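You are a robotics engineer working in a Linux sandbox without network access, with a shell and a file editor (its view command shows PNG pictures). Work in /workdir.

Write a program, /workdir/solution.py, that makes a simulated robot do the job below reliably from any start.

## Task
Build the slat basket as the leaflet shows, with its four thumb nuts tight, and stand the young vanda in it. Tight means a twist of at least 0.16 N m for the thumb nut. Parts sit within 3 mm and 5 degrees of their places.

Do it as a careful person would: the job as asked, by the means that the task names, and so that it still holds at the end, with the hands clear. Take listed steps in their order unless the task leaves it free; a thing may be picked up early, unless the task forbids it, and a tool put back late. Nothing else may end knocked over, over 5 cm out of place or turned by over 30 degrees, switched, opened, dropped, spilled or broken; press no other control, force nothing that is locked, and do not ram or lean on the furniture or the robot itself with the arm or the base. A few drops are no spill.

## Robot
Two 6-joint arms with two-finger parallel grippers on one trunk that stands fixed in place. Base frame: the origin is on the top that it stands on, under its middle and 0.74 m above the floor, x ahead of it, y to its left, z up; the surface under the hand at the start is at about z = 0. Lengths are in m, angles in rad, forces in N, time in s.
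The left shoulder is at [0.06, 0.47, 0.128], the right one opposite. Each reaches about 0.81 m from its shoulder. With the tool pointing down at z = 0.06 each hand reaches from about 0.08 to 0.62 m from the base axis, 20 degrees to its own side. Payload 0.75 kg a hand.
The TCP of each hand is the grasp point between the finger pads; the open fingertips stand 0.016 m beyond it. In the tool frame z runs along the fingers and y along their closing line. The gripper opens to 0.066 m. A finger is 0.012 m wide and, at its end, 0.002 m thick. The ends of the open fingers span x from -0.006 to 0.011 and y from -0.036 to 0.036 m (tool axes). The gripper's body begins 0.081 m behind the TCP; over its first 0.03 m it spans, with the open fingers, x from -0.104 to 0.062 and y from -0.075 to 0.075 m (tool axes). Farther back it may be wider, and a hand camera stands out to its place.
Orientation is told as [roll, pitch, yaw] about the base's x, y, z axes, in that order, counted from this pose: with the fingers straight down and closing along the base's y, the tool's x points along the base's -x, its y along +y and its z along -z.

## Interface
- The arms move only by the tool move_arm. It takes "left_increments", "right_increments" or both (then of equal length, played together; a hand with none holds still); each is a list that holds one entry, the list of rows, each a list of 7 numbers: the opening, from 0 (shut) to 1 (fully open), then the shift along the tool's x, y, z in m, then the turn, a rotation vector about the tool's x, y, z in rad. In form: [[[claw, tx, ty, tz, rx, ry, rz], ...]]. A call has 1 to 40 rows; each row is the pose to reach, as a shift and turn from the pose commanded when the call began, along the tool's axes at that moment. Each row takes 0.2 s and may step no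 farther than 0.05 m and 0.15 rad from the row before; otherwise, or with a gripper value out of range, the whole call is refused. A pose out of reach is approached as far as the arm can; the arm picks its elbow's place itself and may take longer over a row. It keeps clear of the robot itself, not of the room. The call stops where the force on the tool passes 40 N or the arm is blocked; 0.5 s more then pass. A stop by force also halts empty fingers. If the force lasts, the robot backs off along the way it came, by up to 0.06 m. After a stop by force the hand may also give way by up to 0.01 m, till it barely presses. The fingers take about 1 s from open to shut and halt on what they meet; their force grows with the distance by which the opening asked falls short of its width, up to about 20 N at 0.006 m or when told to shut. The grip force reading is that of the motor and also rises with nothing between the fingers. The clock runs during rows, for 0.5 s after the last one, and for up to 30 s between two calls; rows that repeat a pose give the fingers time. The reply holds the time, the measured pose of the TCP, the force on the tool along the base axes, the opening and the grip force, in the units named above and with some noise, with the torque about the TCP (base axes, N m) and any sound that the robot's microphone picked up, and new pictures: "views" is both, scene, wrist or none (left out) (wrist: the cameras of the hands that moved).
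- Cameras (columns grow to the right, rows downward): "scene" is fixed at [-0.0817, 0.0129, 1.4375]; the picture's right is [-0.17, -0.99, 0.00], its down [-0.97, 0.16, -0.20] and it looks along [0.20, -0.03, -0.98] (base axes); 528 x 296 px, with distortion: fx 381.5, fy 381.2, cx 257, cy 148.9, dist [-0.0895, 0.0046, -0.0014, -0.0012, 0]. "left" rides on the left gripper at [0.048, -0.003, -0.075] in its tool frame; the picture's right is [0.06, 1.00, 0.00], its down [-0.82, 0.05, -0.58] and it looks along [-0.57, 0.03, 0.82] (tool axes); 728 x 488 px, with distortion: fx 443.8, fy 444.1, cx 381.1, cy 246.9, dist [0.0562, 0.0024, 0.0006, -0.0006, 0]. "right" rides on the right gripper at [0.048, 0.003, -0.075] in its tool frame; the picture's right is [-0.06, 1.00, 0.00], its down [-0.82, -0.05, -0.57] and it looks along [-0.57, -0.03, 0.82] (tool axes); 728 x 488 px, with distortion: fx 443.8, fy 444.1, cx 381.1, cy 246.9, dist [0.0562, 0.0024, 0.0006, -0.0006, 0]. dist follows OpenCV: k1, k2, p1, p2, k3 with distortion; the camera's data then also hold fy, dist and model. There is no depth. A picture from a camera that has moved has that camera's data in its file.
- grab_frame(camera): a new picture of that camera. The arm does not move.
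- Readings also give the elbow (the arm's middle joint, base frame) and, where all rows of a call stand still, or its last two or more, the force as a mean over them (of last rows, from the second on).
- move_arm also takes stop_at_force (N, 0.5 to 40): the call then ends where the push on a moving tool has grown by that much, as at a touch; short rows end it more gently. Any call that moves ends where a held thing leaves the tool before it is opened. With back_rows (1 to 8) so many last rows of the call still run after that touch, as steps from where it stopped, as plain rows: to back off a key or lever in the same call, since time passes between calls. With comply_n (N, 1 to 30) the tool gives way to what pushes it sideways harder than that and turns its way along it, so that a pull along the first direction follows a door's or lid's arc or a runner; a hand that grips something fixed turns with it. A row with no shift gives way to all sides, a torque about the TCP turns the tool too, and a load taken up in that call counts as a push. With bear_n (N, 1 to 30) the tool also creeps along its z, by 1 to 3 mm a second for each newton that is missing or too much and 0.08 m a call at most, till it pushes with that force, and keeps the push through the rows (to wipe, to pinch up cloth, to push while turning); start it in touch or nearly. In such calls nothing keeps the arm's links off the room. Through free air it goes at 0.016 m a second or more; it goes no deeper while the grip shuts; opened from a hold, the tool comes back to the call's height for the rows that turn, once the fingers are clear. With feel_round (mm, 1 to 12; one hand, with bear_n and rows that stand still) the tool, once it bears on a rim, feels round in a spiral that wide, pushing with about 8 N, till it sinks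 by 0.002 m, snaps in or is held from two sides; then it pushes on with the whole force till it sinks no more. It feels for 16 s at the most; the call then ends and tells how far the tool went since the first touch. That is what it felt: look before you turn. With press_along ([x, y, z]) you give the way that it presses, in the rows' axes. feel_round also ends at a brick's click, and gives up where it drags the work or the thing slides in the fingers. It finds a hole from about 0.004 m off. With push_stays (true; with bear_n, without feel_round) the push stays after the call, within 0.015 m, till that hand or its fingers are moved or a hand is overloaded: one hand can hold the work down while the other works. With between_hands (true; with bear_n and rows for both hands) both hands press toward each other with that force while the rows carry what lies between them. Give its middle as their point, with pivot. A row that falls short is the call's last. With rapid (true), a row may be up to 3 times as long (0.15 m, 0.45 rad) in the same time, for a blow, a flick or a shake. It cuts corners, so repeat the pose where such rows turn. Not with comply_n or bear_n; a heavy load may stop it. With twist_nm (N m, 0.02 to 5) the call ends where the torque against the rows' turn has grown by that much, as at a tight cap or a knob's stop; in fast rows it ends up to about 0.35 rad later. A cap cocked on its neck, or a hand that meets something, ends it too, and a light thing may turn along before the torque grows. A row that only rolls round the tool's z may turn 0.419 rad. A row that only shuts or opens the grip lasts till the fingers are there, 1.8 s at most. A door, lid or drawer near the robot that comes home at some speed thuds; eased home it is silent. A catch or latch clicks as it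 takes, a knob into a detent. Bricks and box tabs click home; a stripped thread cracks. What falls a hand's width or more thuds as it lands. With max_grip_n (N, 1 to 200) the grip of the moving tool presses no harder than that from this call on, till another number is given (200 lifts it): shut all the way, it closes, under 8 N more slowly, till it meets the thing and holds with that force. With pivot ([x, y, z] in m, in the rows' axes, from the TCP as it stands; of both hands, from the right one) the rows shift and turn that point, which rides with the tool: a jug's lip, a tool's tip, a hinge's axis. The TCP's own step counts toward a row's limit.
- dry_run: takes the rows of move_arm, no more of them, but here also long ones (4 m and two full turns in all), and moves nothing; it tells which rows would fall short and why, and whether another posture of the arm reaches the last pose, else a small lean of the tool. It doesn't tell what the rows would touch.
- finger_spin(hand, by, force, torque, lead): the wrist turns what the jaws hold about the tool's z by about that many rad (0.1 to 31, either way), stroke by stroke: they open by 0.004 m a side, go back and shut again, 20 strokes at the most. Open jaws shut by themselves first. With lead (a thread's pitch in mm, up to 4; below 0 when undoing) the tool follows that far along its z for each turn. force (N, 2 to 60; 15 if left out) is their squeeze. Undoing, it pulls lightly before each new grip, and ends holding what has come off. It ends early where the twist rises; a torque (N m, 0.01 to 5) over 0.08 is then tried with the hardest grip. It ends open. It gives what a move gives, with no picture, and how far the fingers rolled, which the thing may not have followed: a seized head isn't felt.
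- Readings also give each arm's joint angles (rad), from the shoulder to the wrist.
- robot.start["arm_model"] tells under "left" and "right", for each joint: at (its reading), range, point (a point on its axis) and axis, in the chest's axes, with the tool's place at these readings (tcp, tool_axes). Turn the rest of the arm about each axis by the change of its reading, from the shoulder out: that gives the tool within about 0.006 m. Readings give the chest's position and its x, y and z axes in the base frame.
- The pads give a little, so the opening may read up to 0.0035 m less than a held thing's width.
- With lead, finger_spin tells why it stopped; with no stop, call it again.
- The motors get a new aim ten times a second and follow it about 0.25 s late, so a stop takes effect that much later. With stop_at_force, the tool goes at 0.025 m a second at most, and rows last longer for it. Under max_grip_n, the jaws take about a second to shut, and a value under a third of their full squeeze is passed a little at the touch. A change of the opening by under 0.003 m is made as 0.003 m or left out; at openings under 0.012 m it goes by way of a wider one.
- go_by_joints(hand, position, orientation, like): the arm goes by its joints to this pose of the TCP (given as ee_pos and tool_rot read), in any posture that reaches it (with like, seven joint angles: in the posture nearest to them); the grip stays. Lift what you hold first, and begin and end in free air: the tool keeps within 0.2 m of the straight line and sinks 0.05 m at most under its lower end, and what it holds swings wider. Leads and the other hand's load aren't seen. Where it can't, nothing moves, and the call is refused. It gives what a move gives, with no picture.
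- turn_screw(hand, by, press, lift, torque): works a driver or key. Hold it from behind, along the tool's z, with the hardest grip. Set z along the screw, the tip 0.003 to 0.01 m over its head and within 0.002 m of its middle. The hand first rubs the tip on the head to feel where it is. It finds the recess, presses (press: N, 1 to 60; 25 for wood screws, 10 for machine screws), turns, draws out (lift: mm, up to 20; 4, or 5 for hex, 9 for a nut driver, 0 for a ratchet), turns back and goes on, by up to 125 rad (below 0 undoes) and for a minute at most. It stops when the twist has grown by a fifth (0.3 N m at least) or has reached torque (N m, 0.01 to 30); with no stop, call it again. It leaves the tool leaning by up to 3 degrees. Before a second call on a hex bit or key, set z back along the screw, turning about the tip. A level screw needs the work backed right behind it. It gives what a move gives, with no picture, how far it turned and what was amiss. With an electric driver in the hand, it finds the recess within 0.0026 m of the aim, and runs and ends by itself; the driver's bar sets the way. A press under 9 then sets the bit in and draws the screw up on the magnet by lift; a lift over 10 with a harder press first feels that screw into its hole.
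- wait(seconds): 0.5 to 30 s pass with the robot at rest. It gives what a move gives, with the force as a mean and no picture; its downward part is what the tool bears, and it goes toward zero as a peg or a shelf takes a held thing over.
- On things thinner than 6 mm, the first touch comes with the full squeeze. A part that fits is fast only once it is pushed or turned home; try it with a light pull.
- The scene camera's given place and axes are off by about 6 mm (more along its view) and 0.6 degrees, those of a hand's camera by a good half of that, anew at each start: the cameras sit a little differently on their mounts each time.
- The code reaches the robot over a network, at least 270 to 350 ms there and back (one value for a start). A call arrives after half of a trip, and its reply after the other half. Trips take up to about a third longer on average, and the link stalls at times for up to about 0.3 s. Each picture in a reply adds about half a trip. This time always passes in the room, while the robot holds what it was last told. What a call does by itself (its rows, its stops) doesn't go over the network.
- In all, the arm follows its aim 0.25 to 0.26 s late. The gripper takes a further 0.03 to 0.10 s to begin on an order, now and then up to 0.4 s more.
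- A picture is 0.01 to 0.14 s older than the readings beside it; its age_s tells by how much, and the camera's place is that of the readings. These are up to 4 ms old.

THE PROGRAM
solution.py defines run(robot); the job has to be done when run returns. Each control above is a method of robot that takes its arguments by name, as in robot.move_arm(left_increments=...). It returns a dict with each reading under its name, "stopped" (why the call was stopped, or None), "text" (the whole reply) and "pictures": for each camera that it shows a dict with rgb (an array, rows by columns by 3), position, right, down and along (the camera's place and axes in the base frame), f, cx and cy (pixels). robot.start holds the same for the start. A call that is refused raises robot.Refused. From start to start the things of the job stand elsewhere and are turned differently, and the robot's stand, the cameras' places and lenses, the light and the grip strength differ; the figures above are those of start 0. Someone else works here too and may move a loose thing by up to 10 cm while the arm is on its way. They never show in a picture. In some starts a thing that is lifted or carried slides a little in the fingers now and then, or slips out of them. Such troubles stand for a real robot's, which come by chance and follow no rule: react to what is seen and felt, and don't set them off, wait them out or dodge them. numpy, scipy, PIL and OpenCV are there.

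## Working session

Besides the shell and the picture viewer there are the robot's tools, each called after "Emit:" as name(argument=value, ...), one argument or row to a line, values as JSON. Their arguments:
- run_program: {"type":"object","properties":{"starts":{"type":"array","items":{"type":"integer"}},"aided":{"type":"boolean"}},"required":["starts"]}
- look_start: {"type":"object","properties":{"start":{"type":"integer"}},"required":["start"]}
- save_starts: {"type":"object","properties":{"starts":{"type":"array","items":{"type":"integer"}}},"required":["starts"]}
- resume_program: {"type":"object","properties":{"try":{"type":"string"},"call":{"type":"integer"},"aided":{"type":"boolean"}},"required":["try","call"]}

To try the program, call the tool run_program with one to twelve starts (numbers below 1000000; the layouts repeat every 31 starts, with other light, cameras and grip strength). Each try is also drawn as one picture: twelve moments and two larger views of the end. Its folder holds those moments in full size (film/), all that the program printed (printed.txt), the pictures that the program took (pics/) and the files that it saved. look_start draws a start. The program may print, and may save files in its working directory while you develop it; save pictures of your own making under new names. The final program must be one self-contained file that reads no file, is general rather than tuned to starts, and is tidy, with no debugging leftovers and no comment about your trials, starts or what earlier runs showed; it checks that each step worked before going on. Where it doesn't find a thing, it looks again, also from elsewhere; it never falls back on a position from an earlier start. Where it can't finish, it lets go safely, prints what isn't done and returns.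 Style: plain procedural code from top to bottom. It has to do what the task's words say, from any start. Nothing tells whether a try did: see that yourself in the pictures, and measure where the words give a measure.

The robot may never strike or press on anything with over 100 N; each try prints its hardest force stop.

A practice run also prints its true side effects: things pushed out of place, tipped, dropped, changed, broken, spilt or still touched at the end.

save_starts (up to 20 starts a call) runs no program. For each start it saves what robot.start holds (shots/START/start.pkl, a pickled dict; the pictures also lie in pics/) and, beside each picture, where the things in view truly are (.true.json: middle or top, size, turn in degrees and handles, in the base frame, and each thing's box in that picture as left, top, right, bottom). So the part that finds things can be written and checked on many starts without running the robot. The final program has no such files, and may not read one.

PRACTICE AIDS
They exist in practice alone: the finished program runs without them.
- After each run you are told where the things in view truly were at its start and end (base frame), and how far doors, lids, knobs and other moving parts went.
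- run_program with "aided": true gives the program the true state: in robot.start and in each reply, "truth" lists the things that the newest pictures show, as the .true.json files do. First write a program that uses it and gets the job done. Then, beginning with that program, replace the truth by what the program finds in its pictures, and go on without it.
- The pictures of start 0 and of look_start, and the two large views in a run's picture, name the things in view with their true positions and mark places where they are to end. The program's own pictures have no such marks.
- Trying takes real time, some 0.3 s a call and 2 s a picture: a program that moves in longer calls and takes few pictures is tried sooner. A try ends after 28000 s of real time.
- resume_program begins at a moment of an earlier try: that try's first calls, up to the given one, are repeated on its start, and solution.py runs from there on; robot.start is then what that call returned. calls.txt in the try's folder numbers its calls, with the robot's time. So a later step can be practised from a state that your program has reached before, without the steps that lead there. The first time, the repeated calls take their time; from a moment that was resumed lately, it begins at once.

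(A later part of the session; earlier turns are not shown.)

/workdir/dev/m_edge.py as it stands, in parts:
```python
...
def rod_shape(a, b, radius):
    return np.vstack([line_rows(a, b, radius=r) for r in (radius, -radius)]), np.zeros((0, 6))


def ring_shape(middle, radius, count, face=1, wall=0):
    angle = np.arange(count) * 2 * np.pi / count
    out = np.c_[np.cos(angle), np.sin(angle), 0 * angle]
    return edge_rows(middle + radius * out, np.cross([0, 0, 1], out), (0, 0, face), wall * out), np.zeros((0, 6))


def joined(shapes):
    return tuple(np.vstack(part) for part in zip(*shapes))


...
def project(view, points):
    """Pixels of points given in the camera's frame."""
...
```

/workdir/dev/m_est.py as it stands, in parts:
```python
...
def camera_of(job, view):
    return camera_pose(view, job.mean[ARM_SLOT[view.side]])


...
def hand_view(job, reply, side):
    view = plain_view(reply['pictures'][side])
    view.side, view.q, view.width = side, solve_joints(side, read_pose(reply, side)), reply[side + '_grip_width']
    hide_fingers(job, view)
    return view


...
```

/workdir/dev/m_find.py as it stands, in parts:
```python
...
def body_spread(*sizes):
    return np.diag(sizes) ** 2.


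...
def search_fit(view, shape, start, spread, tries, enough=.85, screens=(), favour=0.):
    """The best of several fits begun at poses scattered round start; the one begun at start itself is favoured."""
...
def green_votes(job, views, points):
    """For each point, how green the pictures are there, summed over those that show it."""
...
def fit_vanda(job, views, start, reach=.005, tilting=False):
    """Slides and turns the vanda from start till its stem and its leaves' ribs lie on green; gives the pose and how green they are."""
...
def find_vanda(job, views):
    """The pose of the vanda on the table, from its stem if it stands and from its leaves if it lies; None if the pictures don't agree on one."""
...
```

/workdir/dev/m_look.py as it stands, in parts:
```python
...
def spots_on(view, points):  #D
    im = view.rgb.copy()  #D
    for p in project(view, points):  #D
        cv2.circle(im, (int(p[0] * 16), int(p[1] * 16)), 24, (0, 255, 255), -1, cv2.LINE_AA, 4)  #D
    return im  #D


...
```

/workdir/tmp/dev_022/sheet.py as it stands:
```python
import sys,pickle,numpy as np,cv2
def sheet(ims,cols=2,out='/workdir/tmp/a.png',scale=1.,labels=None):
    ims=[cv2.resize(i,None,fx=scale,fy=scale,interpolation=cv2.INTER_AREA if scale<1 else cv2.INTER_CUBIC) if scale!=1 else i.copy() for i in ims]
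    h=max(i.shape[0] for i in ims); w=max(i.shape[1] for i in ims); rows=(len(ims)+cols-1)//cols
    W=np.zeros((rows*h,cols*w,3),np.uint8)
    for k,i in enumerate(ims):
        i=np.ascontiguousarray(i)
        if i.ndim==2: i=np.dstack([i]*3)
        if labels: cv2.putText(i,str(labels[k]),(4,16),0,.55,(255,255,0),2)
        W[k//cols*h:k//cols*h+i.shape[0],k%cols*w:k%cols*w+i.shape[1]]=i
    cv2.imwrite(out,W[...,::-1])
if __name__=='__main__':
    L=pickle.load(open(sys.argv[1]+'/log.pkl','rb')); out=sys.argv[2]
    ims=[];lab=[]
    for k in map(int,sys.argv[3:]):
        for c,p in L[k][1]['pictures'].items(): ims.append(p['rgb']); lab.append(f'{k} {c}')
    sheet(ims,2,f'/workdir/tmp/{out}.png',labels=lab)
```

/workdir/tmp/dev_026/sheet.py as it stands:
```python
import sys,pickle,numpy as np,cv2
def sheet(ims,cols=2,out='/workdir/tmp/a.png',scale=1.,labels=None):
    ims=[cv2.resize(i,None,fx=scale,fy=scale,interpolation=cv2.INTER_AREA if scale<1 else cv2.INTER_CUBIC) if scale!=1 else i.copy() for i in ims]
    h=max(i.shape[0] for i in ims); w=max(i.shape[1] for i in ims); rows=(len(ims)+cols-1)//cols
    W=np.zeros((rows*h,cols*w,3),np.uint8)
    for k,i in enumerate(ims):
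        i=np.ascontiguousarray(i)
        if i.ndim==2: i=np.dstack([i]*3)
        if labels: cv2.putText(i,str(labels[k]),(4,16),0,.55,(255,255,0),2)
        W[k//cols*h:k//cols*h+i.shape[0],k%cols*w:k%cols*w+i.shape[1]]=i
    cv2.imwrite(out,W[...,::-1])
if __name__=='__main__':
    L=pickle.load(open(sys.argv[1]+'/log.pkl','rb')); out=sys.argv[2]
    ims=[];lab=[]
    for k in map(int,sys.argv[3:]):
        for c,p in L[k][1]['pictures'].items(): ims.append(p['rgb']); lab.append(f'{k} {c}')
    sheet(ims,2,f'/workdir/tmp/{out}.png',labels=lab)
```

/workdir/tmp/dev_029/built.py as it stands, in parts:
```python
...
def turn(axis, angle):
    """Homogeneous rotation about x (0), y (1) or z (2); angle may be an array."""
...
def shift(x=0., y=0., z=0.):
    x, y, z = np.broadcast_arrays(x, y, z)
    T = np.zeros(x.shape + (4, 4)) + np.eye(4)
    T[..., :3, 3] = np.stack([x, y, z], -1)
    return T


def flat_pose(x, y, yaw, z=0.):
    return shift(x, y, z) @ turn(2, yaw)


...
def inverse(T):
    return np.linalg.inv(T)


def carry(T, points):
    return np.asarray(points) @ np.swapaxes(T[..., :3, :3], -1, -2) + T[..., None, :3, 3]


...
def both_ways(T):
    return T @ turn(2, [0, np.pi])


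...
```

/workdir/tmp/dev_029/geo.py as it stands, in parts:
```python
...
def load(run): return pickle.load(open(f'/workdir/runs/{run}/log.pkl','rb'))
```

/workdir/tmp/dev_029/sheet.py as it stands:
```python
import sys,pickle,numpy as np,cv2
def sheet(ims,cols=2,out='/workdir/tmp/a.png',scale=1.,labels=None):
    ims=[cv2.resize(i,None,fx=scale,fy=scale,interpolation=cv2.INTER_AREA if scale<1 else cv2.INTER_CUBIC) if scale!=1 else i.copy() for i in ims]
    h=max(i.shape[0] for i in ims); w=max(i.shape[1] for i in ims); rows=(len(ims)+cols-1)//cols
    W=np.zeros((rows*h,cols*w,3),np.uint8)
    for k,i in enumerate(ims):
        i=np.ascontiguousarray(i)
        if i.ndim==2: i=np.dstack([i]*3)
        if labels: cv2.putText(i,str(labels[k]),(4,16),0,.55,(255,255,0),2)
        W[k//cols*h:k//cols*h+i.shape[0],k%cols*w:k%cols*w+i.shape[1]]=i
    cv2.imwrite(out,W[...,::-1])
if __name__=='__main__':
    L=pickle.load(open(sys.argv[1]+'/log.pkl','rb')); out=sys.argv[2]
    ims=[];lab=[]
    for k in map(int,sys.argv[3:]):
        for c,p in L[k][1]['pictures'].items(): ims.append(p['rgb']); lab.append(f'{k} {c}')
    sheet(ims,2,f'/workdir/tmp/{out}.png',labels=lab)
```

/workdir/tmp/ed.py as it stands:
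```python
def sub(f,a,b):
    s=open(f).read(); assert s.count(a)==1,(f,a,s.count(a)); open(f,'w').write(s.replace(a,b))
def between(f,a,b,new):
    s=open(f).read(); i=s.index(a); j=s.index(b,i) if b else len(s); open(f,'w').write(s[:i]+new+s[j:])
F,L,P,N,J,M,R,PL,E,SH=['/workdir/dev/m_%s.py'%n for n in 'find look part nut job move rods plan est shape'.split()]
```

```bash
cd /workdir; for s in 55 105; do echo "=== $s"; grep -v "stray fit\|lowered\|stem\|held " runs/033_start$s/dbg.txt | sed 's/np.float64//g; s/array//g' | cut -c1-250; done
```

```text
=== 55
5 12s base look left 751 0.89 [324.2 -86.4  -0.8]
6 15s base look left 1084 0.90 [334.  -81.3  -0.6]
7 21s base look left 925 0.92 [341.8 -88.4  16.3]
8 26s base look left 909 0.95 [334.4 -83.5   4.1]
11 39s base look right 1129 0.87 [355.1 -83.7  -9.6]
12 45s base look right 982 0.89 [372.4 -78.7   3.1]
13 50s base look right 1027 0.90 [375.4 -69.   12.4]
13 50s base [354.1 -65.4   8.4] [-0.8 -0.5  0.1  3.9  0.6 -0.5] [-0.5  0.3 -0.6  3.  -0.4  1.6]
13 50s leaflet 172.00 18.00 0.88 -0.00 7
22 99s forget pale 18 1 False [347.7 296. ]
27 126s gauge vanda 3 1.67 [ 411.5 -438.9   24.8] 103.77 [99.4 -2.5 10.3]
27 126s survey 9 [('pale', [5, 5, 3, 3, 4, 5, 4]), ('dark', [3, 1, 3, 3]), ('strap', [3, 4]), ('nut', [4, 2, 1, 2]), ('vanda', [0])]
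32 143s survey 13 [('pale', [6, 6, 5, 4, 5, 6, 4, 0]), ('dark', [5, 3, 4, 4]), ('strap', [4, 5]), ('nut', [5, 3, 2, 3]), ('vanda', [0])]
32 143s CHECKPOINT p0 cpu 14 real 257 [ 0.6 -5.4 -6.5 -1.4 -1.2  1.8] [2.2 6.  6.7 4.5 4.2 3.2] [  0.5 -10.2 -16.    2.    1.1   2.2] [2.6 8.3 9.8 3.1 3.2 3.3]
34 156s take right strap 1 True [-0.1  0.1 -0.2]
39 164s gripped 15.00
40 167s TOPPLE strap 0.50 [ 80. -60.]
47 196s look round [ 80. -60.] 3 []
48 196s AFTER DROP strap missing [] [(('hanger', 0.06), ([ 63., -39.,  25.]), 39.0, 50)]
50 208s take left strap 14 True [-0.  -0.1 -0.4]
55 216s gripped 15.00
56 218s put aside 0.00 [269.6 263.3]
64 240s take right nut 6 True [  0.   -0.  -45.1]
68 247s gripped 21.80
69 250s TOPPLE nut 0.70 [ 220. -100.]
73 265s forget pale 9 8 True [175.1  10.2]
73 265s forget strap 21 1 False [ 78.4 -53.8]
75 277s look round [ 220. -100.] 3 ['strap', 'nut']
76 277s AFTER DROP nut missing ['strap'] []
76 277s CHECKPOINT lyingnut cpu 25 real 555 [-2.1 -9.5 -9.4  0.1  0.3 -0.9] [1.9 7.6 8.3 1.7 4.3 2. ] [  2.5 -11.6  -8.6   1.9  -0.7   4. ] [3.1 9.  8.  3.9 2.4 3.5]
76 277s LYING [([[   9.9,  972.4,  233.2],
       [ 360.5, -145.3,   11. ]])]
76 277s move None
78 282s AFTER RIGHTING nut missing ['strap', 'nut'] [ 360.5 -145.3] [ 360.5 -145.3] []
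81 297s look round [ 360.5 -145.3] 3 ['strap', 'nut']
82 306s take right pale 8 True [ 0.   0.1 -1.3]
86 313s gripped 14.80
87 315s TOPPLE pale 0.13 [120. -60.]
93 341s look round [120. -60.] 3 ['strap', 'nut']
94 341s AFTER DROP pale missing ['strap', 'nut'] [(('pale s', 0.18), ([177.,  37.,   7.]), -167.0, 0), (('pale s', 0.11), ([109., -58.,   7.]), 34.0, 0)]
96 360s take left pale 12 True [ 0.1  0.  -0.1]
100 367s gripped 14.80
101 369s TOPPLE pale inf [200. -60.]
101 369s put aside 0.00 [256.1 134.4]
108 392s take left pale 15 True [ 0.1 -0.   0.1]
112 399s gripped 14.80
113 401s TOPPLE pale 1.84 [100. 140.]
119 428s look round [100. 140.] 3 ['strap', 'nut']
120 428s AFTER DROP pale missing ['strap', 'nut'] [(('pale s', 0.09), ([ 94., 126.,   7.]), 129.0, 0), (('dark s', 0.13), ([132., 227.,   7.]), 106.0, 0), (('pale s', 0.18), ([177.,  37.,   7.]), -167.0, 0), (('pale s', 0.26), ([256., 130.,   7.]), 1
=== 105
5 13s base look left 1092 0.98 [330.6  93.4  -2.3]
6 15s base look left 1038 0.97 [321.3  84.2  -1.4]
7 22s base look left 938 0.88 [323.3 110.2 -12. ]
9 33s base look left 1113 0.96 [293.8 115.  -19.6]
11 44s base look right 1026 0.92 [298.4  52.9 -17.6]
12 48s base look right 1064 0.86 [320.2  49.5  -8.8]
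13 53s base look right 978 0.91 [312.9  44.1 -11.5]
13 53s base [312.3  79.2   4.6] [ 1.8 -0.7 -0.6 -4.  -1.2 -3.3] [ 0.  -0.1 -0.3  0.9 -3.1  0.9]
13 53s leaflet 193.00 3.00 0.86 -0.00 7
27 118s gauge vanda 3 2.15 [ 479.4 -227.5    0. ] 11.75 [  0.   0. 100.]
27 118s survey 8 [('pale', [4, 5, 4, 3, 3, 4, 3, 2]), ('dark', [4, 3, 3, 3]), ('strap', [2, 2]), ('nut', [3, 2, 1, 1]), ('vanda', [0])]
27 118s CHECKPOINT p0 cpu 8 real 212 [-0.6 -6.8 -7.6 -0.5 -0.6 -1.6] [2.6 7.2 7.9 3.5 3.  3.6] [  0.1 -13.7  -3.5   0.8  -4.4  -0.3] [3.  7.3 6.8 4.  2.8 2.7]
29 132s take left strap 8 True [-0.9  1.   1.7]
34 141s gripped 15.00
35 143s TOPPLE strap 0.81 [160. 120.]
39 157s look round [160. 120.] 1 []
40 157s AFTER DROP strap missing [] [(('hanger', 0.15), ([150., 121.,  30.]), 154.0, 0)]
42 171s take right strap 1 True [ 0.3 -0.1 -0.4]
47 180s gripped 15.10
48 182s TOPPLE strap 1.21 [ 200. -140.]
56 218s look round [ 200. -140.] 3 ['strap']
57 218s AFTER DROP strap missing [] [(('hanger', 0.21), ([ 209., -169.,   16.]), 28.0, 73)]
57 218s CHECKPOINT lyingstrap cpu 19 real 424 [ -1.6 -10.8  -7.3  -1.4  -0.1   0.1] [3.2 8.6 6.2 4.8 2.  3.8] [ -2.1 -10.7  -7.3  -0.5   0.2  -1.7] [2.9 8.4 6.4 3.5 3.5 2.7]
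57 218s LYING [([[ 441.4, -805.5,  395.4],
       [ 193.5, -141.4,   26.7]])]
57 218s move None
59 226s AFTER RIGHTING strap missing [] [ 193.5 -141.4] [ 198.  -139.7] [(('hanger', 0.21), ([ 209., -169.,   16.]), 28.0, 73)]
59 226s LYING [([[ 433. , -819.9,  374.6],
       [ 198. , -139.7,   24.7]])]
59 226s move ('right', 'strap', 21, (5.724032910831271), ([  98. , -219.7]), ([-46. , -16. ,   1.3]), ([ 0.,  1., -0.]))
61 237s take right strap 21 False [ 0. -0.  0.]
65 250s AFTER RIGHTING strap missing ['strap'] [158.9 120.6] [159.  120.2] [(('hanger', 0.15), ([150., 121.,  30.]), 154.0, 0)]
69 268s look round [ 198.  -139.7] 3 ['strap']
69 268s LYING [([[ 466.6, -863.7,  190.9],
       [ 207. , -139.9,   15. ]])]
69 268s move ('right', 'strap', 22, (5.32417796200035), ([  67. , -219.9]), ([-46. , -16. ,   1.3]), ([ 0.,  1., -0.]))
70 276s take right strap 22 True [  3.9   7.6 100.5]
74 283s gripped 2.50
85 307s AFTER RIGHTING strap missing [] [  67.  -219.9] [  68.1 -223.6] [(('hanger', 0.06), ([  57., -224.,   30.]), -91.0, 0)]
87 318s take left nut 15 True [-0.3 -0.2  3.8]
91 326s gripped 21.60
92 328s TOPPLE nut 2.21 [ 180. -180.]
97 349s EXTRA heard thud
98 352s forget pale 7 10 True [169.6 -26.5]
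100 363s look round [ 180. -180.] 3 ['nut']
101 363s AFTER DROP nut missing [] [(('thumb ', 0.2), ([196., -27.,  11.]), -168.0, 90)]
101 363s CHECKPOINT lyingnut cpu 32 real 718 [ -0.7 -15.1  -5.9  -1.4  -0.3  -2. ] [1.6 7.9 6.8 5.  2.4 3.3] [ -1.8  -8.4 -11.3   0.4   3.1   0.9] [2.6 8.3 7.9 4.1 3.8 3.7]
101 363s LYING [([[-208.6,  976.9,  -46.5],
       [ 207.2,  -32.7,   11.8]])]
101 363s move None
103 368s AFTER RIGHTING nut missing [] [207.2 -32.7] [207.5 -32.9] [(('thumb ', 0.2), ([196., -27.,  11.]), -168.0, 90)]
103 368s LYING [([[-204. ,  974.8,  -90.8],
       [ 207.5,  -32.9,   12.3]])]
103 368s move None
105 371s AFTER RIGHTING nut missing [] [207.5 -32.9] [207.2 -32.5] [(('thumb ', 0.2), ([196., -27.,  11.]), -168.0, 90)]
105 371s LYING [([[-201.6,  978.3,  -47. ],
       [ 207.2,  -32.5,   11.8]])]
105 371s move None
107 374s AFTER RIGHTING nut missing [] [207.2 -32.5] [207.3 -32.5] [(('thumb ', 0.2), ([196., -27.,  11.]), -168.0, 90)]
109 388s take right pale 2 True [-0.3  0.3 -0.7]
113 395s gripped 14.90
114 397s TOPPLE pale 0.53 [ 200. -140.]
118 413s look round [ 200. -140.] 1 []
119 413s AFTER DROP pale missing [] [(('pale s', 0.18), ([ 180., -137.,    7.]), 26.0, 0), (('pale s', 0.13), ([ 129., -102.,    7.]), 2.0, 0), (('pale s', 0.29), ([ 293., -161.,    7.]), 4.0, 0), (('pale s', 0.16), ([160.,  -5.,   7.]), 4.0, 0)]
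120 420s take right pale 3 True [0.  0.  0.2]
124 427s gripped 14.90
125 430s TOPPLE pale 0.04 [ 220. -180.]
129 445s look round [ 220. -180.] 1 []
130 445s AFTER DROP pale missing [] [(('pale s', 0.18), ([ 179., -136.,    7.]), 25.0, 0), (('pale s', 0.13), ([ 129., -102.,    7.]), 2.0, 0), (('pale s', 0.2), ([ 202., -159.,    7.]), -159.0, 0)]
131 454s take right pale 6 True [-0.1 -0.1 -0.6]
135 461s gripped 14.90
136 464s TOPPLE pale 0.48 [200. -80.]
140 480s look round [200. -80.] 1 []
141 480s AFTER DROP pale missing [] [(('pale s', 0.18), ([185., -76.,   7.]), -165.0, 0), (('pale s', 0.2), ([ 202., -159.,    7.]), -159.0, 0), (('pale s', 0.16), ([160.,  -5.,   7.]), 4.0, 0)]
```

```bash
cd /workdir; for s in 110 56; do echo "=== $s"; grep -v "stray fit\|lowered\|stem\|held \|base look\|CHECKP" runs/033_start$s/dbg.txt | sed 's/np.float64//g; s/array//g' | cut -c1-200; done; grep "stray fit" runs/033_start55/dbg.txt | awk 'NF>5' | head -20
```

```text
=== 110
13 50s base [356.2  28.3   4.4] [ 1.  -0.3  0.1 -1.9 -0.5  2.7] [ 0.2 -0.4  0.2 -0.1 -1.4 -1. ]
13 50s leaflet 184.00 21.00 0.84 0.05 7
28 124s gauge vanda 3 2.54 [ 552.7 -364.5    0. ] -50.32 [  0.   0. 100.]
28 124s survey 10 [('pale', [3, 3, 4, 2, 4, 3, 4, 5]), ('dark', [3, 3, 2, 4]), ('strap', [4, 1, 4]), ('nut', [3, 3, 1, 4]), ('vanda', [0])]
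29 131s take right strap 1 True [ 0.2 -0.1 -0. ]
34 140s gripped 15.20
35 142s TOPPLE strap 0.06 [220.   0.]
39 160s look round [220.   0.] 0 []
40 160s AFTER DROP strap missing [] [(('hanger', 0.22), ([218.,   5.,  30.]), -73.0, 0)]
43 178s take left strap 19 True [-0.1 -0.2  0.9]
48 186s gripped 15.20
49 189s put aside 0.08 [ 60.9 220. ]
57 214s take right nut 10 True [   0.1    0.1 -149.7]
61 222s gripped 20.40
62 224s TOPPLE nut 0.12 [180. -40.]
67 246s EXTRA heard thud
67 246s forget pale 12 4 True [160.3 155. ]
68 252s forget strap 23 1 True [163.2 156.1]
69 257s look round [180. -40.] 3 ['nut']
70 257s AFTER DROP nut missing ['nut'] [(('thumb ', 0.1), ([99., -9.,  6.]), -6.0, 0)]
73 273s look round [180. -40.] 3 ['nut']
74 282s take right pale 3 True [-0.  0.  0.]
78 289s gripped 14.80
79 291s TOPPLE pale 0.20 [120. -60.]
85 318s look round [120. -60.] 3 ['nut']
86 318s AFTER DROP pale missing ['nut'] [(('pale s', 0.11), ([110., -58.,   7.]), -138.0, 0), (('pale s', 0.23), ([ 231., -162.,    7.]), 6.0, 0), (('pale s', 0.26), ([ 260., -124.,    7.]), -174.0, 0
87 327s take right pale 5 True [-0.1  0.1 -0. ]
91 334s gripped 14.80
92 336s TOPPLE pale 0.20 [ 140. -120.]
99 368s look round [ 140. -120.] 3 ['nut']
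100 368s AFTER DROP pale missing ['nut'] [(('pale s', 0.11), ([110., -58.,   7.]), -138.0, 0), (('pale s', 0.23), ([ 231., -162.,    7.]), 6.0, 0), (('pale s', 0.12), ([ 116., -113.,    7.]), -141.0, 
102 380s take left pale 14 True [0.2 0.1 5.4]
106 387s gripped 14.80
107 389s TOPPLE pale 0.15 [ 80. 100.]
113 414s look round [ 80. 100.] 3 ['pale', 'nut']
114 414s AFTER DROP pale missing ['nut'] [(('pale s', 0.16), ([162., 154.,   7.]), 73.0, 0), (('pale s', 0.09), ([ 90., 104.,   8.]), 120.0, 90)]
114 414s LYING [([[-868.9, -492.7,   48.2],
       [  98.1,  107.2,    8.6]])]
114 414s move ('left', 'pale', 27, (1.6810751996934414), ([240., 100.]), ([ 20., -16.,   7.]), ([ 0.,  1., -0.]))
115 424s take left pale 27 True [1.8 0.3 3.8]
119 431s gripped 12.60
130 455s AFTER RIGHTING pale missing ['nut'] [240. 100.] [243.1  99.2] []
132 465s vanda check [((19.99999576807022), np.int64(20)), ((46.08271658420563), np.int64(48))]
132 465s take right vanda 20 True [ 0.  0. -0.]
136 472s gripped 12.20
137 474s TOPPLE vanda 0.01 [100.  60.]
144 507s look round [100.  60.] 3 ['nut', 'vanda']
145 512s basket fit 672 0.91 [ 0.1  0.9 -0.4  0.2  0.8  0.6]
146 517s basket fit 447 0.92 [-0.2  0.3 -0.5 -1.2  0.2  1.1]
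147 525s basket fit 686 0.93 [ 0.4  0.4 -0.4 -0.5  0.3  0.5]
147 525s gauge vanda 3 1.42 [352.7  83.9  31.6] 138.89 [-98.7  -7.5 -13.9]
152 558s forget strap 8 1 False [549.5  42.8]
152 558s forget pale 24 17 True [164.2 153.9]
161 606s gauge vanda 3 1.50 [84.6 68.2 31.6] 62.28 [ 99.    2.  -13.9]
161 606s survey 9 [('pale', [24, 22, 9, 9, 15, 11, 7, 2]), ('dark', [4, 6, 15, 6]), ('strap', [11, 20, 1]), ('nut', [4, 22, 11, 0]), ('vanda', [0])]
162 606s AFTER DROP vanda missing [] [(('young ', 0.21), ([211.,  70.,  28.]), -90.0, 91)]
162 606s LYING [([[ 990.1,   19.6, -138.8],
       [  84.6,   68.2,   31.6]])]
162 606s move None
163 606s AFTER RIGHTING vanda missing [] [84.6 68.2] [84.6 68.2] []
163 606s LYING [([[ 990.1,   19.6, -138.8],
       [  84.6,   68.2,   31.6]])]
163 606s move None
164 606s AFTER RIGHTING vanda missing [] [84.6 68.2] [84.6 68.2] []
164 606s LYING [([[ 990.1,   19.6, -138.8],
       [  84.6,   68.2,   31.6]])]
164 606s move None
165 606s AFTER RIGHTING vanda missing [] [84.6 68.2] [84.6 68.2] []
=== 56
14 55s base [349.4  27.8  -1.4] [ 0.3 -0.  -0.3 -1.2  1.1  1.6] [ 0.5 -0.6  0.2 -1.3  0.5  0.9]
14 55s leaflet 193.00 15.00 0.85 0.17 7
16 63s forget pale 4 1 False [ 532.3 -395. ]
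30 136s gauge vanda 3 2.24 [ 486.  -349.1    0. ] -135.91 [  0.   0. 100.]
30 136s survey 10 [('pale', [3, 2, 3, 2, 4, 3, 4, 3]), ('dark', [4, 3, 3, 3]), ('strap', [2, 3]), ('nut', [2, 2, 3, 2]), ('vanda', [0])]
32 150s take left strap 18 True [0.1 0.  0.3]
37 158s gripped 15.00
38 161s TOPPLE strap 0.08 [200.  60.]
43 183s look round [200.  60.] 1 []
44 183s AFTER DROP strap missing [] [(('hanger', 0.2), ([203.,  53.,  30.]), -25.0, 0)]
47 199s take right strap 1 True [-0.4 -0.3 -1.6]
52 207s gripped 15.00
53 209s TOPPLE strap 0.05 [ 80. -20.]
57 224s look round [ 80. -20.] 1 []
58 224s AFTER DROP strap missing [] [(('hanger', 0.2), ([203.,  53.,  30.]), -25.0, 0), (('hanger', 0.08), ([ 83., -12.,  30.]), -109.0, 0)]
59 231s take right nut 7 True [  0.2   0.2 -10.7]
63 238s gripped 21.90
64 240s TOPPLE nut 0.00 [200. -80.]
71 271s look round [200. -80.] 3 ['nut']
72 271s AFTER DROP nut missing [] []
72 271s LYING [([[ -91.4,  979. , -182.3],
       [ 218.7, -131.5,   13.3]])]
72 271s move ('right', 'nut', 24, (2.19065394900874), ([220., -20.]), ([  1.5, -13.5,   6. ]), ([ 0.,  1., -0.]))
73 283s take right nut 24 False [ 0. -0. -0.]
74 283s AFTER RIGHTING nut missing ['nut'] [ 80.3 -12.8] [ 80.3 -12.8] []
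77 299s look round [ 218.7 -131.5] 3 ['nut']
77 299s LYING [([[-124.8,  989.7,  -70.6],
       [ 218.9, -131. ,   12.1]])]
77 299s move ('right', 'nut', 25, (2.190670077356225), ([180., -80.]), ([ -1.5, -13.5,   6. ]), ([ 0.,  1., -0.]))
78 306s take right nut 25 False [ 0. -0.  0.]
79 306s AFTER RIGHTING nut missing ['nut'] [ 80.3 -12.8] [ 80.3 -12.8] []
82 321s look round [ 218.9 -131. ] 3 ['nut']
83 331s take right pale 2 True [-0.3 -1.6 -5.7]
87 338s gripped 14.70
88 340s TOPPLE pale 0.00 [200. -80.]
94 366s look round [200. -80.] 3 ['nut']
95 366s AFTER DROP pale missing ['nut'] [(('pale s', 0.1), ([100., -96.,   7.]), 62.0, 0), (('pale s', 0.2), ([197., -79.,   7.]), -110.0, 0)]
96 375s take right pale 3 True [ 0.2 -0.3  0.9]
100 382s gripped 14.70
101 385s TOPPLE pale 0.00 [ 100. -100.]
108 416s look round [ 100. -100.] 3 ['nut']
109 416s AFTER DROP pale missing ['nut'] [(('pale s', 0.07), ([ 74., -93.,   7.]), 62.0, 180), (('pale s', 0.2), ([197., -79.,   7.]), -110.0, 0)]
111 427s take left pale 13 True [-0.  -0.   0.6]
115 434s gripped 14.70
116 436s TOPPLE pale 0.19 [ 80. 140.]
123 468s look round [ 80. 140.] 3 ['nut']
124 468s AFTER DROP pale missing ['nut'] [(('pale s', 0.08), ([ 84., 146.,   7.]), -113.0, 0)]
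126 480s vanda check [((20.0), np.int64(20)), ((36.363415628671646), np.int64(39))]
126 480s take right vanda 21 True [ 0.  0. -0.]
130 487s gripped 12.30
131 490s TOPPLE vanda 0.24 [ 280. -140.]
138 521s look round [ 280. -140.] 3 ['nut', 'vanda']
141 538s gauge vanda 3 1.57 [ 227.2 -163.5   31.6] -112.92 [ 20.6 -96.9 -13.9]
142 538s AFTER DROP vanda missing ['nut'] [(('young ', 0.25), ([ 251., -286.,   20.]), -168.0, 98)]
142 538s LYING [([[ 206.2, -968.6, -138.8],
       [ 227.2, -163.5,   31.6]])]
142 538s move ('right', 'vanda', 29, (3.9), ([ 100., -180.]), ([-1.1,  0.5, 73.4]), ([ 0.7, -0.3, -0.6]))
143 544s vanda check [((17.994335412979126), np.int64(18)), ((-5.0), np.int64(5))]
143 544s take right vanda 29 True [-0.  0. -0.]
147 552s gripped 10.80
158 596s gauge vanda 3 0.55 [  60.7 -210.6    2.9] 27.00 [34.6 27.4 89.7]
159 596s AFTER RIGHTING vanda missing ['nut', 'vanda'] [ 81.4 144.8] [ 81.4 144.8] []
162 611s look round [  99.5 -180.4] 3 ['nut', 'vanda']
165 630s gauge vanda 3 2.68 [  95.7 -183.8    0. ] -32.27 [  0.   0. 100.]
32 143s    stray fit 237 0.67 [357.3 312.6   9.9] [-18.5  14.6  97.2]
75 277s    stray fit 59 0.73 [ -87.2 -159.5    3.8] [11.5 99.  -8.6]
75 277s    stray fit 38 0.92 [ 361.6 -144.9    9.4] [ 1.  97.2 23.3]
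75 277s    stray fit 47 0.53 [ 368.1 -135.8   12.5] [  0.9 -92.7 -37.6]
75 277s    stray fit 53 0.85 [ -88.8 -156.5    3. ] [34.  94.   0.4]
77 282s    stray fit 19 0.74 [ 360.4 -142.9    3.8] [ 1.3 97.  24.4]
81 297s    stray fit 19 0.74 [408.4   7.3   5.7] [ 1.2 11.  99.4]
81 297s    stray fit 54 0.78 [ 527.  -244.7   11.5] [-65.3  -1.2 -75.7]
81 297s    stray fit 54 0.65 [ 530.  -243.5   13.2] [-77.2   0.  -63.6]
```

```bash
cd /workdir; for d in runs/0[12][0-9]_start*; do [ -f $d/dbg.txt ] || continue; awk -v d=${d#runs/} '/ base \[/{b=$0; sub(/.*base \[/,"",b); sub(/\].*/,"",b)} /gripped/{g=$1} /LOST/{l=$0; gl=$1-g; getline; n=0; while($0 !~ /look round/ && n<4){getline; n++}; r=$0; sub(/.*\] [0-9] /,"",r); print d, "dcall",gl, l, "| base", b, "|", r}' $d/dbg.txt; done | cut -c1-170; for d in runs/02[0-9]_start*; do [ -f $d/dbg.txt ] && echo -n "$(grep -c LOST $d/dbg.txt)/$(grep -c gripped $d/dbg.txt) "; done
```

```text
011_start13 dcall 1 38 158s LOST 0.00 | base 352.3 174.9 -15.4 | 54 217s gripped 14.80
011_start13 dcall 1 82 318s LOST 0.00 | base 353.1 176.7  -8.3 | 99 398s gripped 14.80
011_start13 dcall 1 178 572s LOST 0.00 | base 353.9 173.9 -14.5 | 196 637s gripped 14.80
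019_start7 dcall 2 334 839s LOST 1.10 | base  | 353 919s STOPPED stopped in row 1 (right hand): the force on the tool passed its limit at 40 N (the readings are from afte
020_start0 dcall 2 217 565s LOST pale 0.00 [ 83.5 180.4  67.2] | base 351.5  31.3   2.4 | []
020_start13 dcall 2 238 611s LOST strap 0.00 [240.9 447.9  63.4] | base 356.7 178.3 -17.3 | []
026_start34 dcall 2 295 769s LOST pale 0.00 [478.7 -58.7  57.8] | base 365.9  78.   95.3 | []
026_start36 dcall 3 35 140s LOST dark 0.00 [ 368.8 -154.8  238.8] | base 350.6 -71.6  -1.8 | []
029_start50 dcall 3 37 145s LOST pale 0.00 [474.9   2.2  56.6] | base 351.6  25.1  -5.8 | 44 165s held 148 0.91 [ 1.4  0.1 -0.2  3.7  3.2 -6. ] 1
029_start51 dcall 4 293 761s LOST strap 0.00 [ 337.9 -172.1  118.4] | base 350.4  28.8 -14.6 | []
029_start51 dcall 3 522 1402s LOST nut 0.00 [243.7 -16.   61. ] | base 347.2  30.9  -8.8 | []
029_start52 dcall 3 98 309s LOST pale 0.00 [ 287.9 -158.8   65.3] | base 352.5  27.7  -3.2 | []
029_start52 dcall 4 147 423s LOST pale 0.00 [309.3 125.5 171. ] | base 351.9  31.8 -39.1 | ['pale']
029_start52 dcall 3 193 540s LOST pale 0.00 [236.7 -94.3  60.4] | base 351.9  34.8 -46.5 | []
029_start54 dcall 4 60 231s LOST dark 0.00 [360.5 171.6 155.8] | base 356.9  28.7  -3.9 | ['dark']
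029_start54 dcall 4 74 279s LOST dark 0.00 [435.5 147.2 126.9] | base 356.9  28.7  -3.9 | []
1/19 1/16 0/19 0/20 0/12 0/14 0/0 0/5 0/9 0/1 0/2 0/20 0/23 1/31 0/25 1/13 0/16 0/17 0/24 0/21 0/20 0/22 0/13 0/10 0/15 0/22 0/21 0/20 0/20 0/25 1/24 2/24 3/23 0/22 2/16 0/0 
```

```bash
cd /workdir; cat > tmp/v1.py <<'E'
import sys,pickle,glob; sys.path.insert(0,'/workdir/dev')
from m_job import *
from sheet import sheet
def views_of(run,job,a,b):
    out=[]
    with open(f'/workdir/runs/{run}/log.pkl','rb') as f:
        for k in range(b+1):
            n,kw,r=pickle.load(f)
            if k>=a:
                for s in SIDES:
                    if s in r.get('pictures',{}): v=hand_view(job,r,s); v.call=k; out.append(v)
    return out
def job_of(run,pat='p0'): return pickle.load(open(sorted(glob.glob(f'/workdir/runs/{run}/job_*_{pat}.pkl'))[0],'rb'))
if __name__=='__main__':
    run='033_start55'; job=job_of(run); V=views_of(run,job,14,27)
    true=flat_pose(.555,-.411,np.radians(-9)); ims=[];lab=[]
    for v in V:
        g=green_votes(job,[v],carry(true,VANDA)); print(v.call,v.side,np.count_nonzero(g),g.sum())
        if np.count_nonzero(g): ims.append(spots_on(v,carry(inverse(camera_of(job,v))@true,VANDA))); lab.append(str(v.call))
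    sheet(ims[-6:],3,'/workdir/tmp/a.png',labels=lab[-6:],scale=.6)
    S=[v for v in V if v.call<=24]
    T=find_vanda(job,S); print(T[:3,2:].T*1000)
    print(fit_vanda(job,S,true)[1],fit_vanda(job,S,T,.02)[1])
E
python3 tmp/v1.py
```

```text
14 right 24 13.073461785912514
15 right 0 0.0
16 right 59 4.519147217273712
17 right 0 0.0
18 right 0 0.0
20 left 0 0.0
21 left 0 0.0
22 left 0 0.0
23 left 0 0.0
25 right 68 8.84909131936729
26 right 76 55.502639692276716
27 right 55 33.82200487703085
[[ 978.1 -155.3 -138.8]
 [ 481.6 -365.1   31.6]]
1.0510601636610533 0.9581319743669346
```

View /workdir/tmp/a.png

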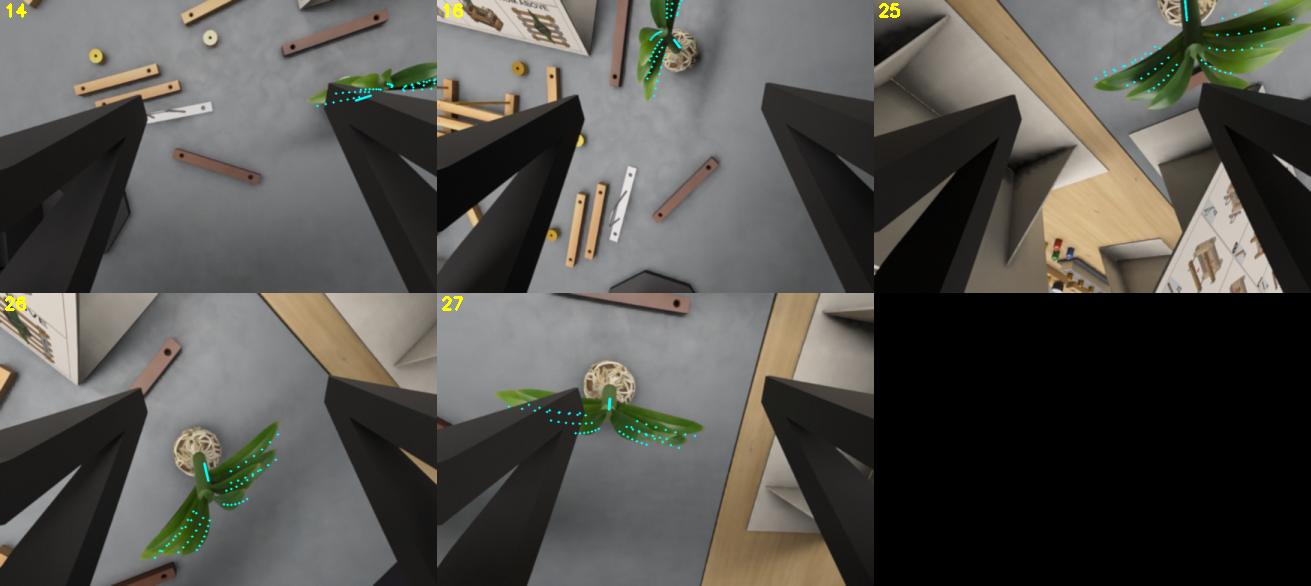

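```bash
cd /workdir; cat > tmp/v2.py <<'E'
import sys; sys.path.insert(0,'/workdir/tmp')
from v1 import *
import cv2
ims=[cv2.imread(f)[...,::-1].copy() for f in sorted(glob.glob('runs/033_start56/dbg_0141_vanda*'))+sorted(glob.glob('runs/033_start110/dbg_0161_vanda*'))]
job=job_of('033_start56')
ims+=[v.rgb for v in views_of('033_start56',job,71,73)]+[v.rgb for v in views_of('033_start56',job,78,78)]
sheet(ims,3,'/workdir/tmp/a.png',scale=.6)
E
python3 tmp/v2.py; grep "^7[0-9] .*stray fit" runs/033_start56/dbg.txt | cut -c1-100
```

```text
71 271s    stray fit 54 0.85 [ 218.9 -131.5   12.8] [ -9.1  97.9 -18.2]
71 271s    stray fit 46 0.85 [ 217.7 -124.1    3. ] [  5.6 -38.4  92.2]
71 271s    stray fit
71 271s    stray fit 20 0.40 [-66.  172.9  16.3] [-99.   -0.3  13.9]
71 271s    stray fit 38 0.63 [ 223.3 -130.3    9.2] [-98.   -7.1 -18.7]
71 271s    stray fit 61 0.74 [ 218.5 -130.2    5.8] [ 1.   9.6 99.5]
71 271s    stray fit
71 271s    stray fit
73 283s    stray fit 55 0.55 [ 219.3 -131.5   11.3] [-13.6  98.5 -11.1]
77 299s    stray fit 38 0.76 [ 217.6 -129.5    7.4] [-11.5  99.    8.2]
77 299s    stray fit 56 0.89 [ 219.5 -131.1    9.8] [-12.5  99.   -7.1]
77 299s    stray fit 56 0.59 [ 211.8 -128.8    9.6] [ 94.4   7.9 -31.9]
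77 299s    stray fit 46 0.61 [ 219.7 -129.5    5.4] [-19.7  -1.2  98. ]
77 299s    stray fit
77 299s    stray fit 18 0.67 [333.7 106.3   0.2] [ 9.6  9.9 99. ]
77 299s    stray fit 26 0.73 [341.2 -36.7   8.8] [ 7.8  2.9 99.7]
77 299s    stray fit 46 0.67 [335.9 -53.1  10.7] [-1.  98.5 17.5]
78 306s    stray fit 38 0.79 [ 219.5 -131.2   10.8] [-16.5  98.6   0.2]
```

View /workdir/tmp/a.png

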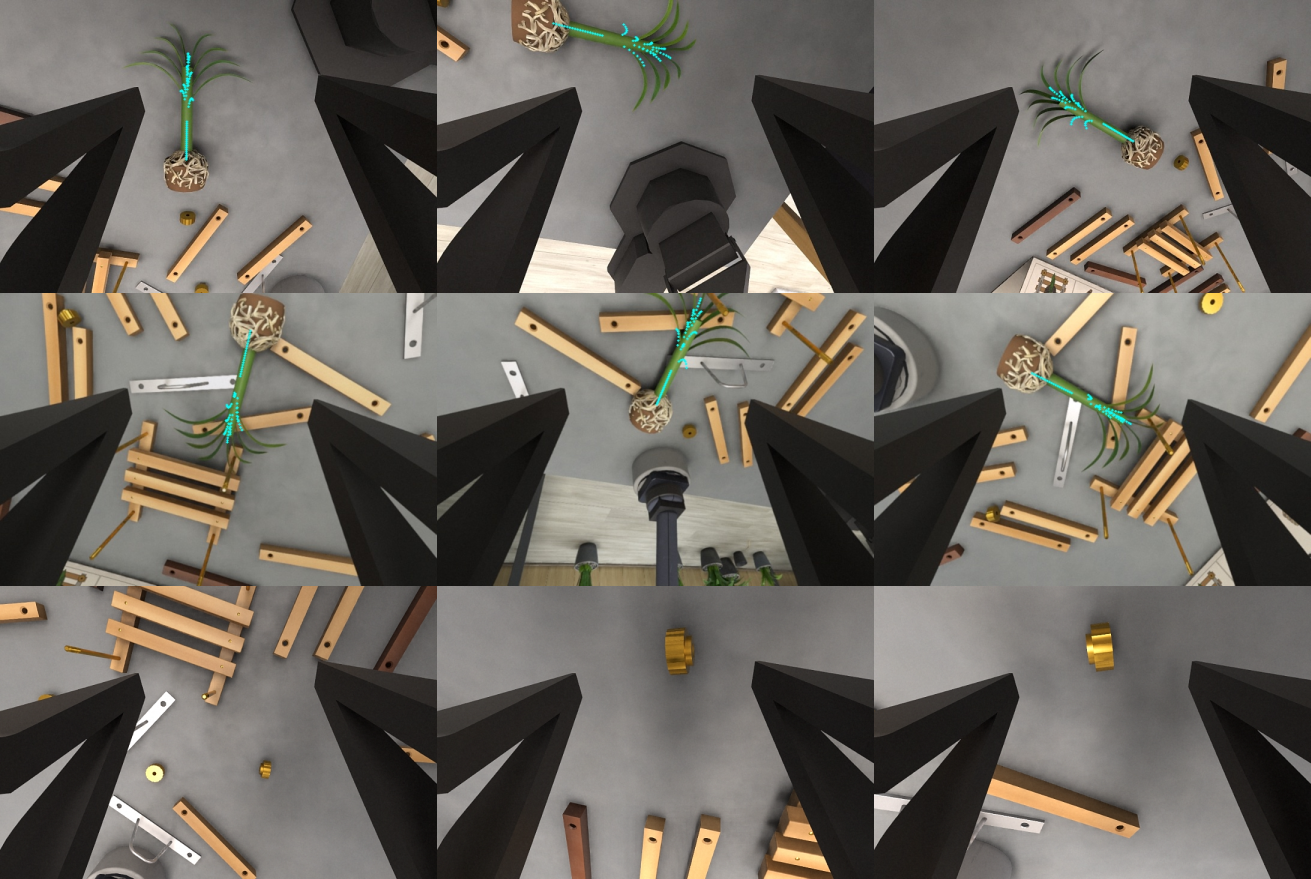

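```bash
cd /workdir; python3 - <<'E'
import sys; sys.path.insert(0,'/workdir/tmp')
from ed import *
between(SH,"STRAY_SHAPES =","\n\n# ------","""STRAY_SHAPES = {**SHAPES, 'nut': joined([ring_shape((0, 0, z), r, count, face, 1) for z, r, count, face in ((0, .006, 20, -1), (.003, .0113, 36, -1), (NUT_TALL, .0113, 36, 1))]
                                        + [rod_shape((0, 0, .003), (0, 0, NUT_TALL), .0113), rod_shape((0, 0, 0), (0, 0, .003), .006),
                                           (np.zeros((0, 13)), np.array([[0, 0, .0075, .009, .009, .0044], [0, 0, .002, .0048, .0048, .002]]))])}""")
E
cat > tmp/v3.py <<'E'
import sys; sys.path.insert(0,'/workdir/tmp')
from v1 import *
import cv2
ims=[]
for run,calls,p,yaw in (('033_start56',(69,70,71,73,76,78),(.2195,-.137),.12),('033_start105',(98,99,100,102,104),(.206,-.027),.2)):
  job=job_of(run)
  for v in [v for v in views_of(run,job,calls[0],calls[-1]) if v.call in calls]:
    wide,tall=HALF_SECTION['nut']
    starts=both_ways(flat_pose(*p,yaw))@shift(z=wide)@turn(0,-np.pi/2)@shift(z=-tall)
    back=inverse(camera_of(job,v))
    fits=[search_fit(v,STRAY_SHAPES['nut'],back@T,body_spread(.003,.003,.003,.04,.03,.03),14) for T in starts]
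    print(v.call,[f and (f.count,round(f.support,2),(inverse(back)@f.T)[:3,3]*1000) for f in fits])
    f=max(filter(None,fits),key=lambda f:f.support,default=None)
    if f:
        c=project(v,carry(f.T,[[0,0,.006]]))[0]; h=int(.02*444/f.T[2,3]); s=150/h
        im=cv2.warpAffine(v.rgb,np.array([[s,0,150-s*c[0]],[0,s,150-s*c[1]]]),(300,300),flags=cv2.INTER_CUBIC)
        for q,m in zip((project(v,carry(f.T,f.points))-c)*s+150,f.matched): cv2.circle(im,(int(q[0]),int(q[1])),1,(0,255,255) if m else (255,0,255),-1)
        ims.append(im)
sheet(ims,5,'/workdir/tmp/a.png',scale=1)
E
python3 tmp/v3.py
```

```text
69 [(65, np.float64(0.8), array([ 220.1, -134.4,   10.2])), (64, np.float64(0.88), array([ 216.9, -118.5,   13.5]))]
71 [(71, np.float64(0.73), array([ 218.6, -132.5,    8.2])), (70, np.float64(0.86), array([ 217.9, -118.1,   12.5]))]
73 [(61, np.float64(0.44), array([ 221.2, -138.1,    8.5])), (71, np.float64(0.32), array([ 220.9, -127.5,    5.8]))]
76 [(81, np.float64(0.81), array([ 223.2, -136.3,   16.3])), (60, np.float64(0.92), array([ 220.2, -120. ,   15.1]))]
78 [(63, np.float64(0.51), array([ 220.9, -142.9,    6.6])), (56, np.float64(0.52), array([ 218.2, -127.8,    9. ]))]
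98 [(79, np.float64(0.85), array([206.7, -33.2,  13.5])), (61, np.float64(0.95), array([204.3, -17.6,  12.3]))]
99 [(24, np.float64(0.5), array([204.5, -36.1,  13. ])), (14, np.float64(0.43), array([198.9, -18.1,   6.6]))]
100 [(67, np.float64(0.91), array([208.1, -31.2,  11.6])), (66, np.float64(0.79), array([204.9, -16.9,  11.7]))]
102 [(65, np.float64(0.95), array([208.5, -32.1,  10.5])), (69, np.float64(0.71), array([205.2, -17.2,  10.3]))]
104 [(67, np.float64(0.96), array([208.2, -31.5,  10.6])), (60, np.float64(0.82), array([204.9, -16.8,  10.8]))]
```

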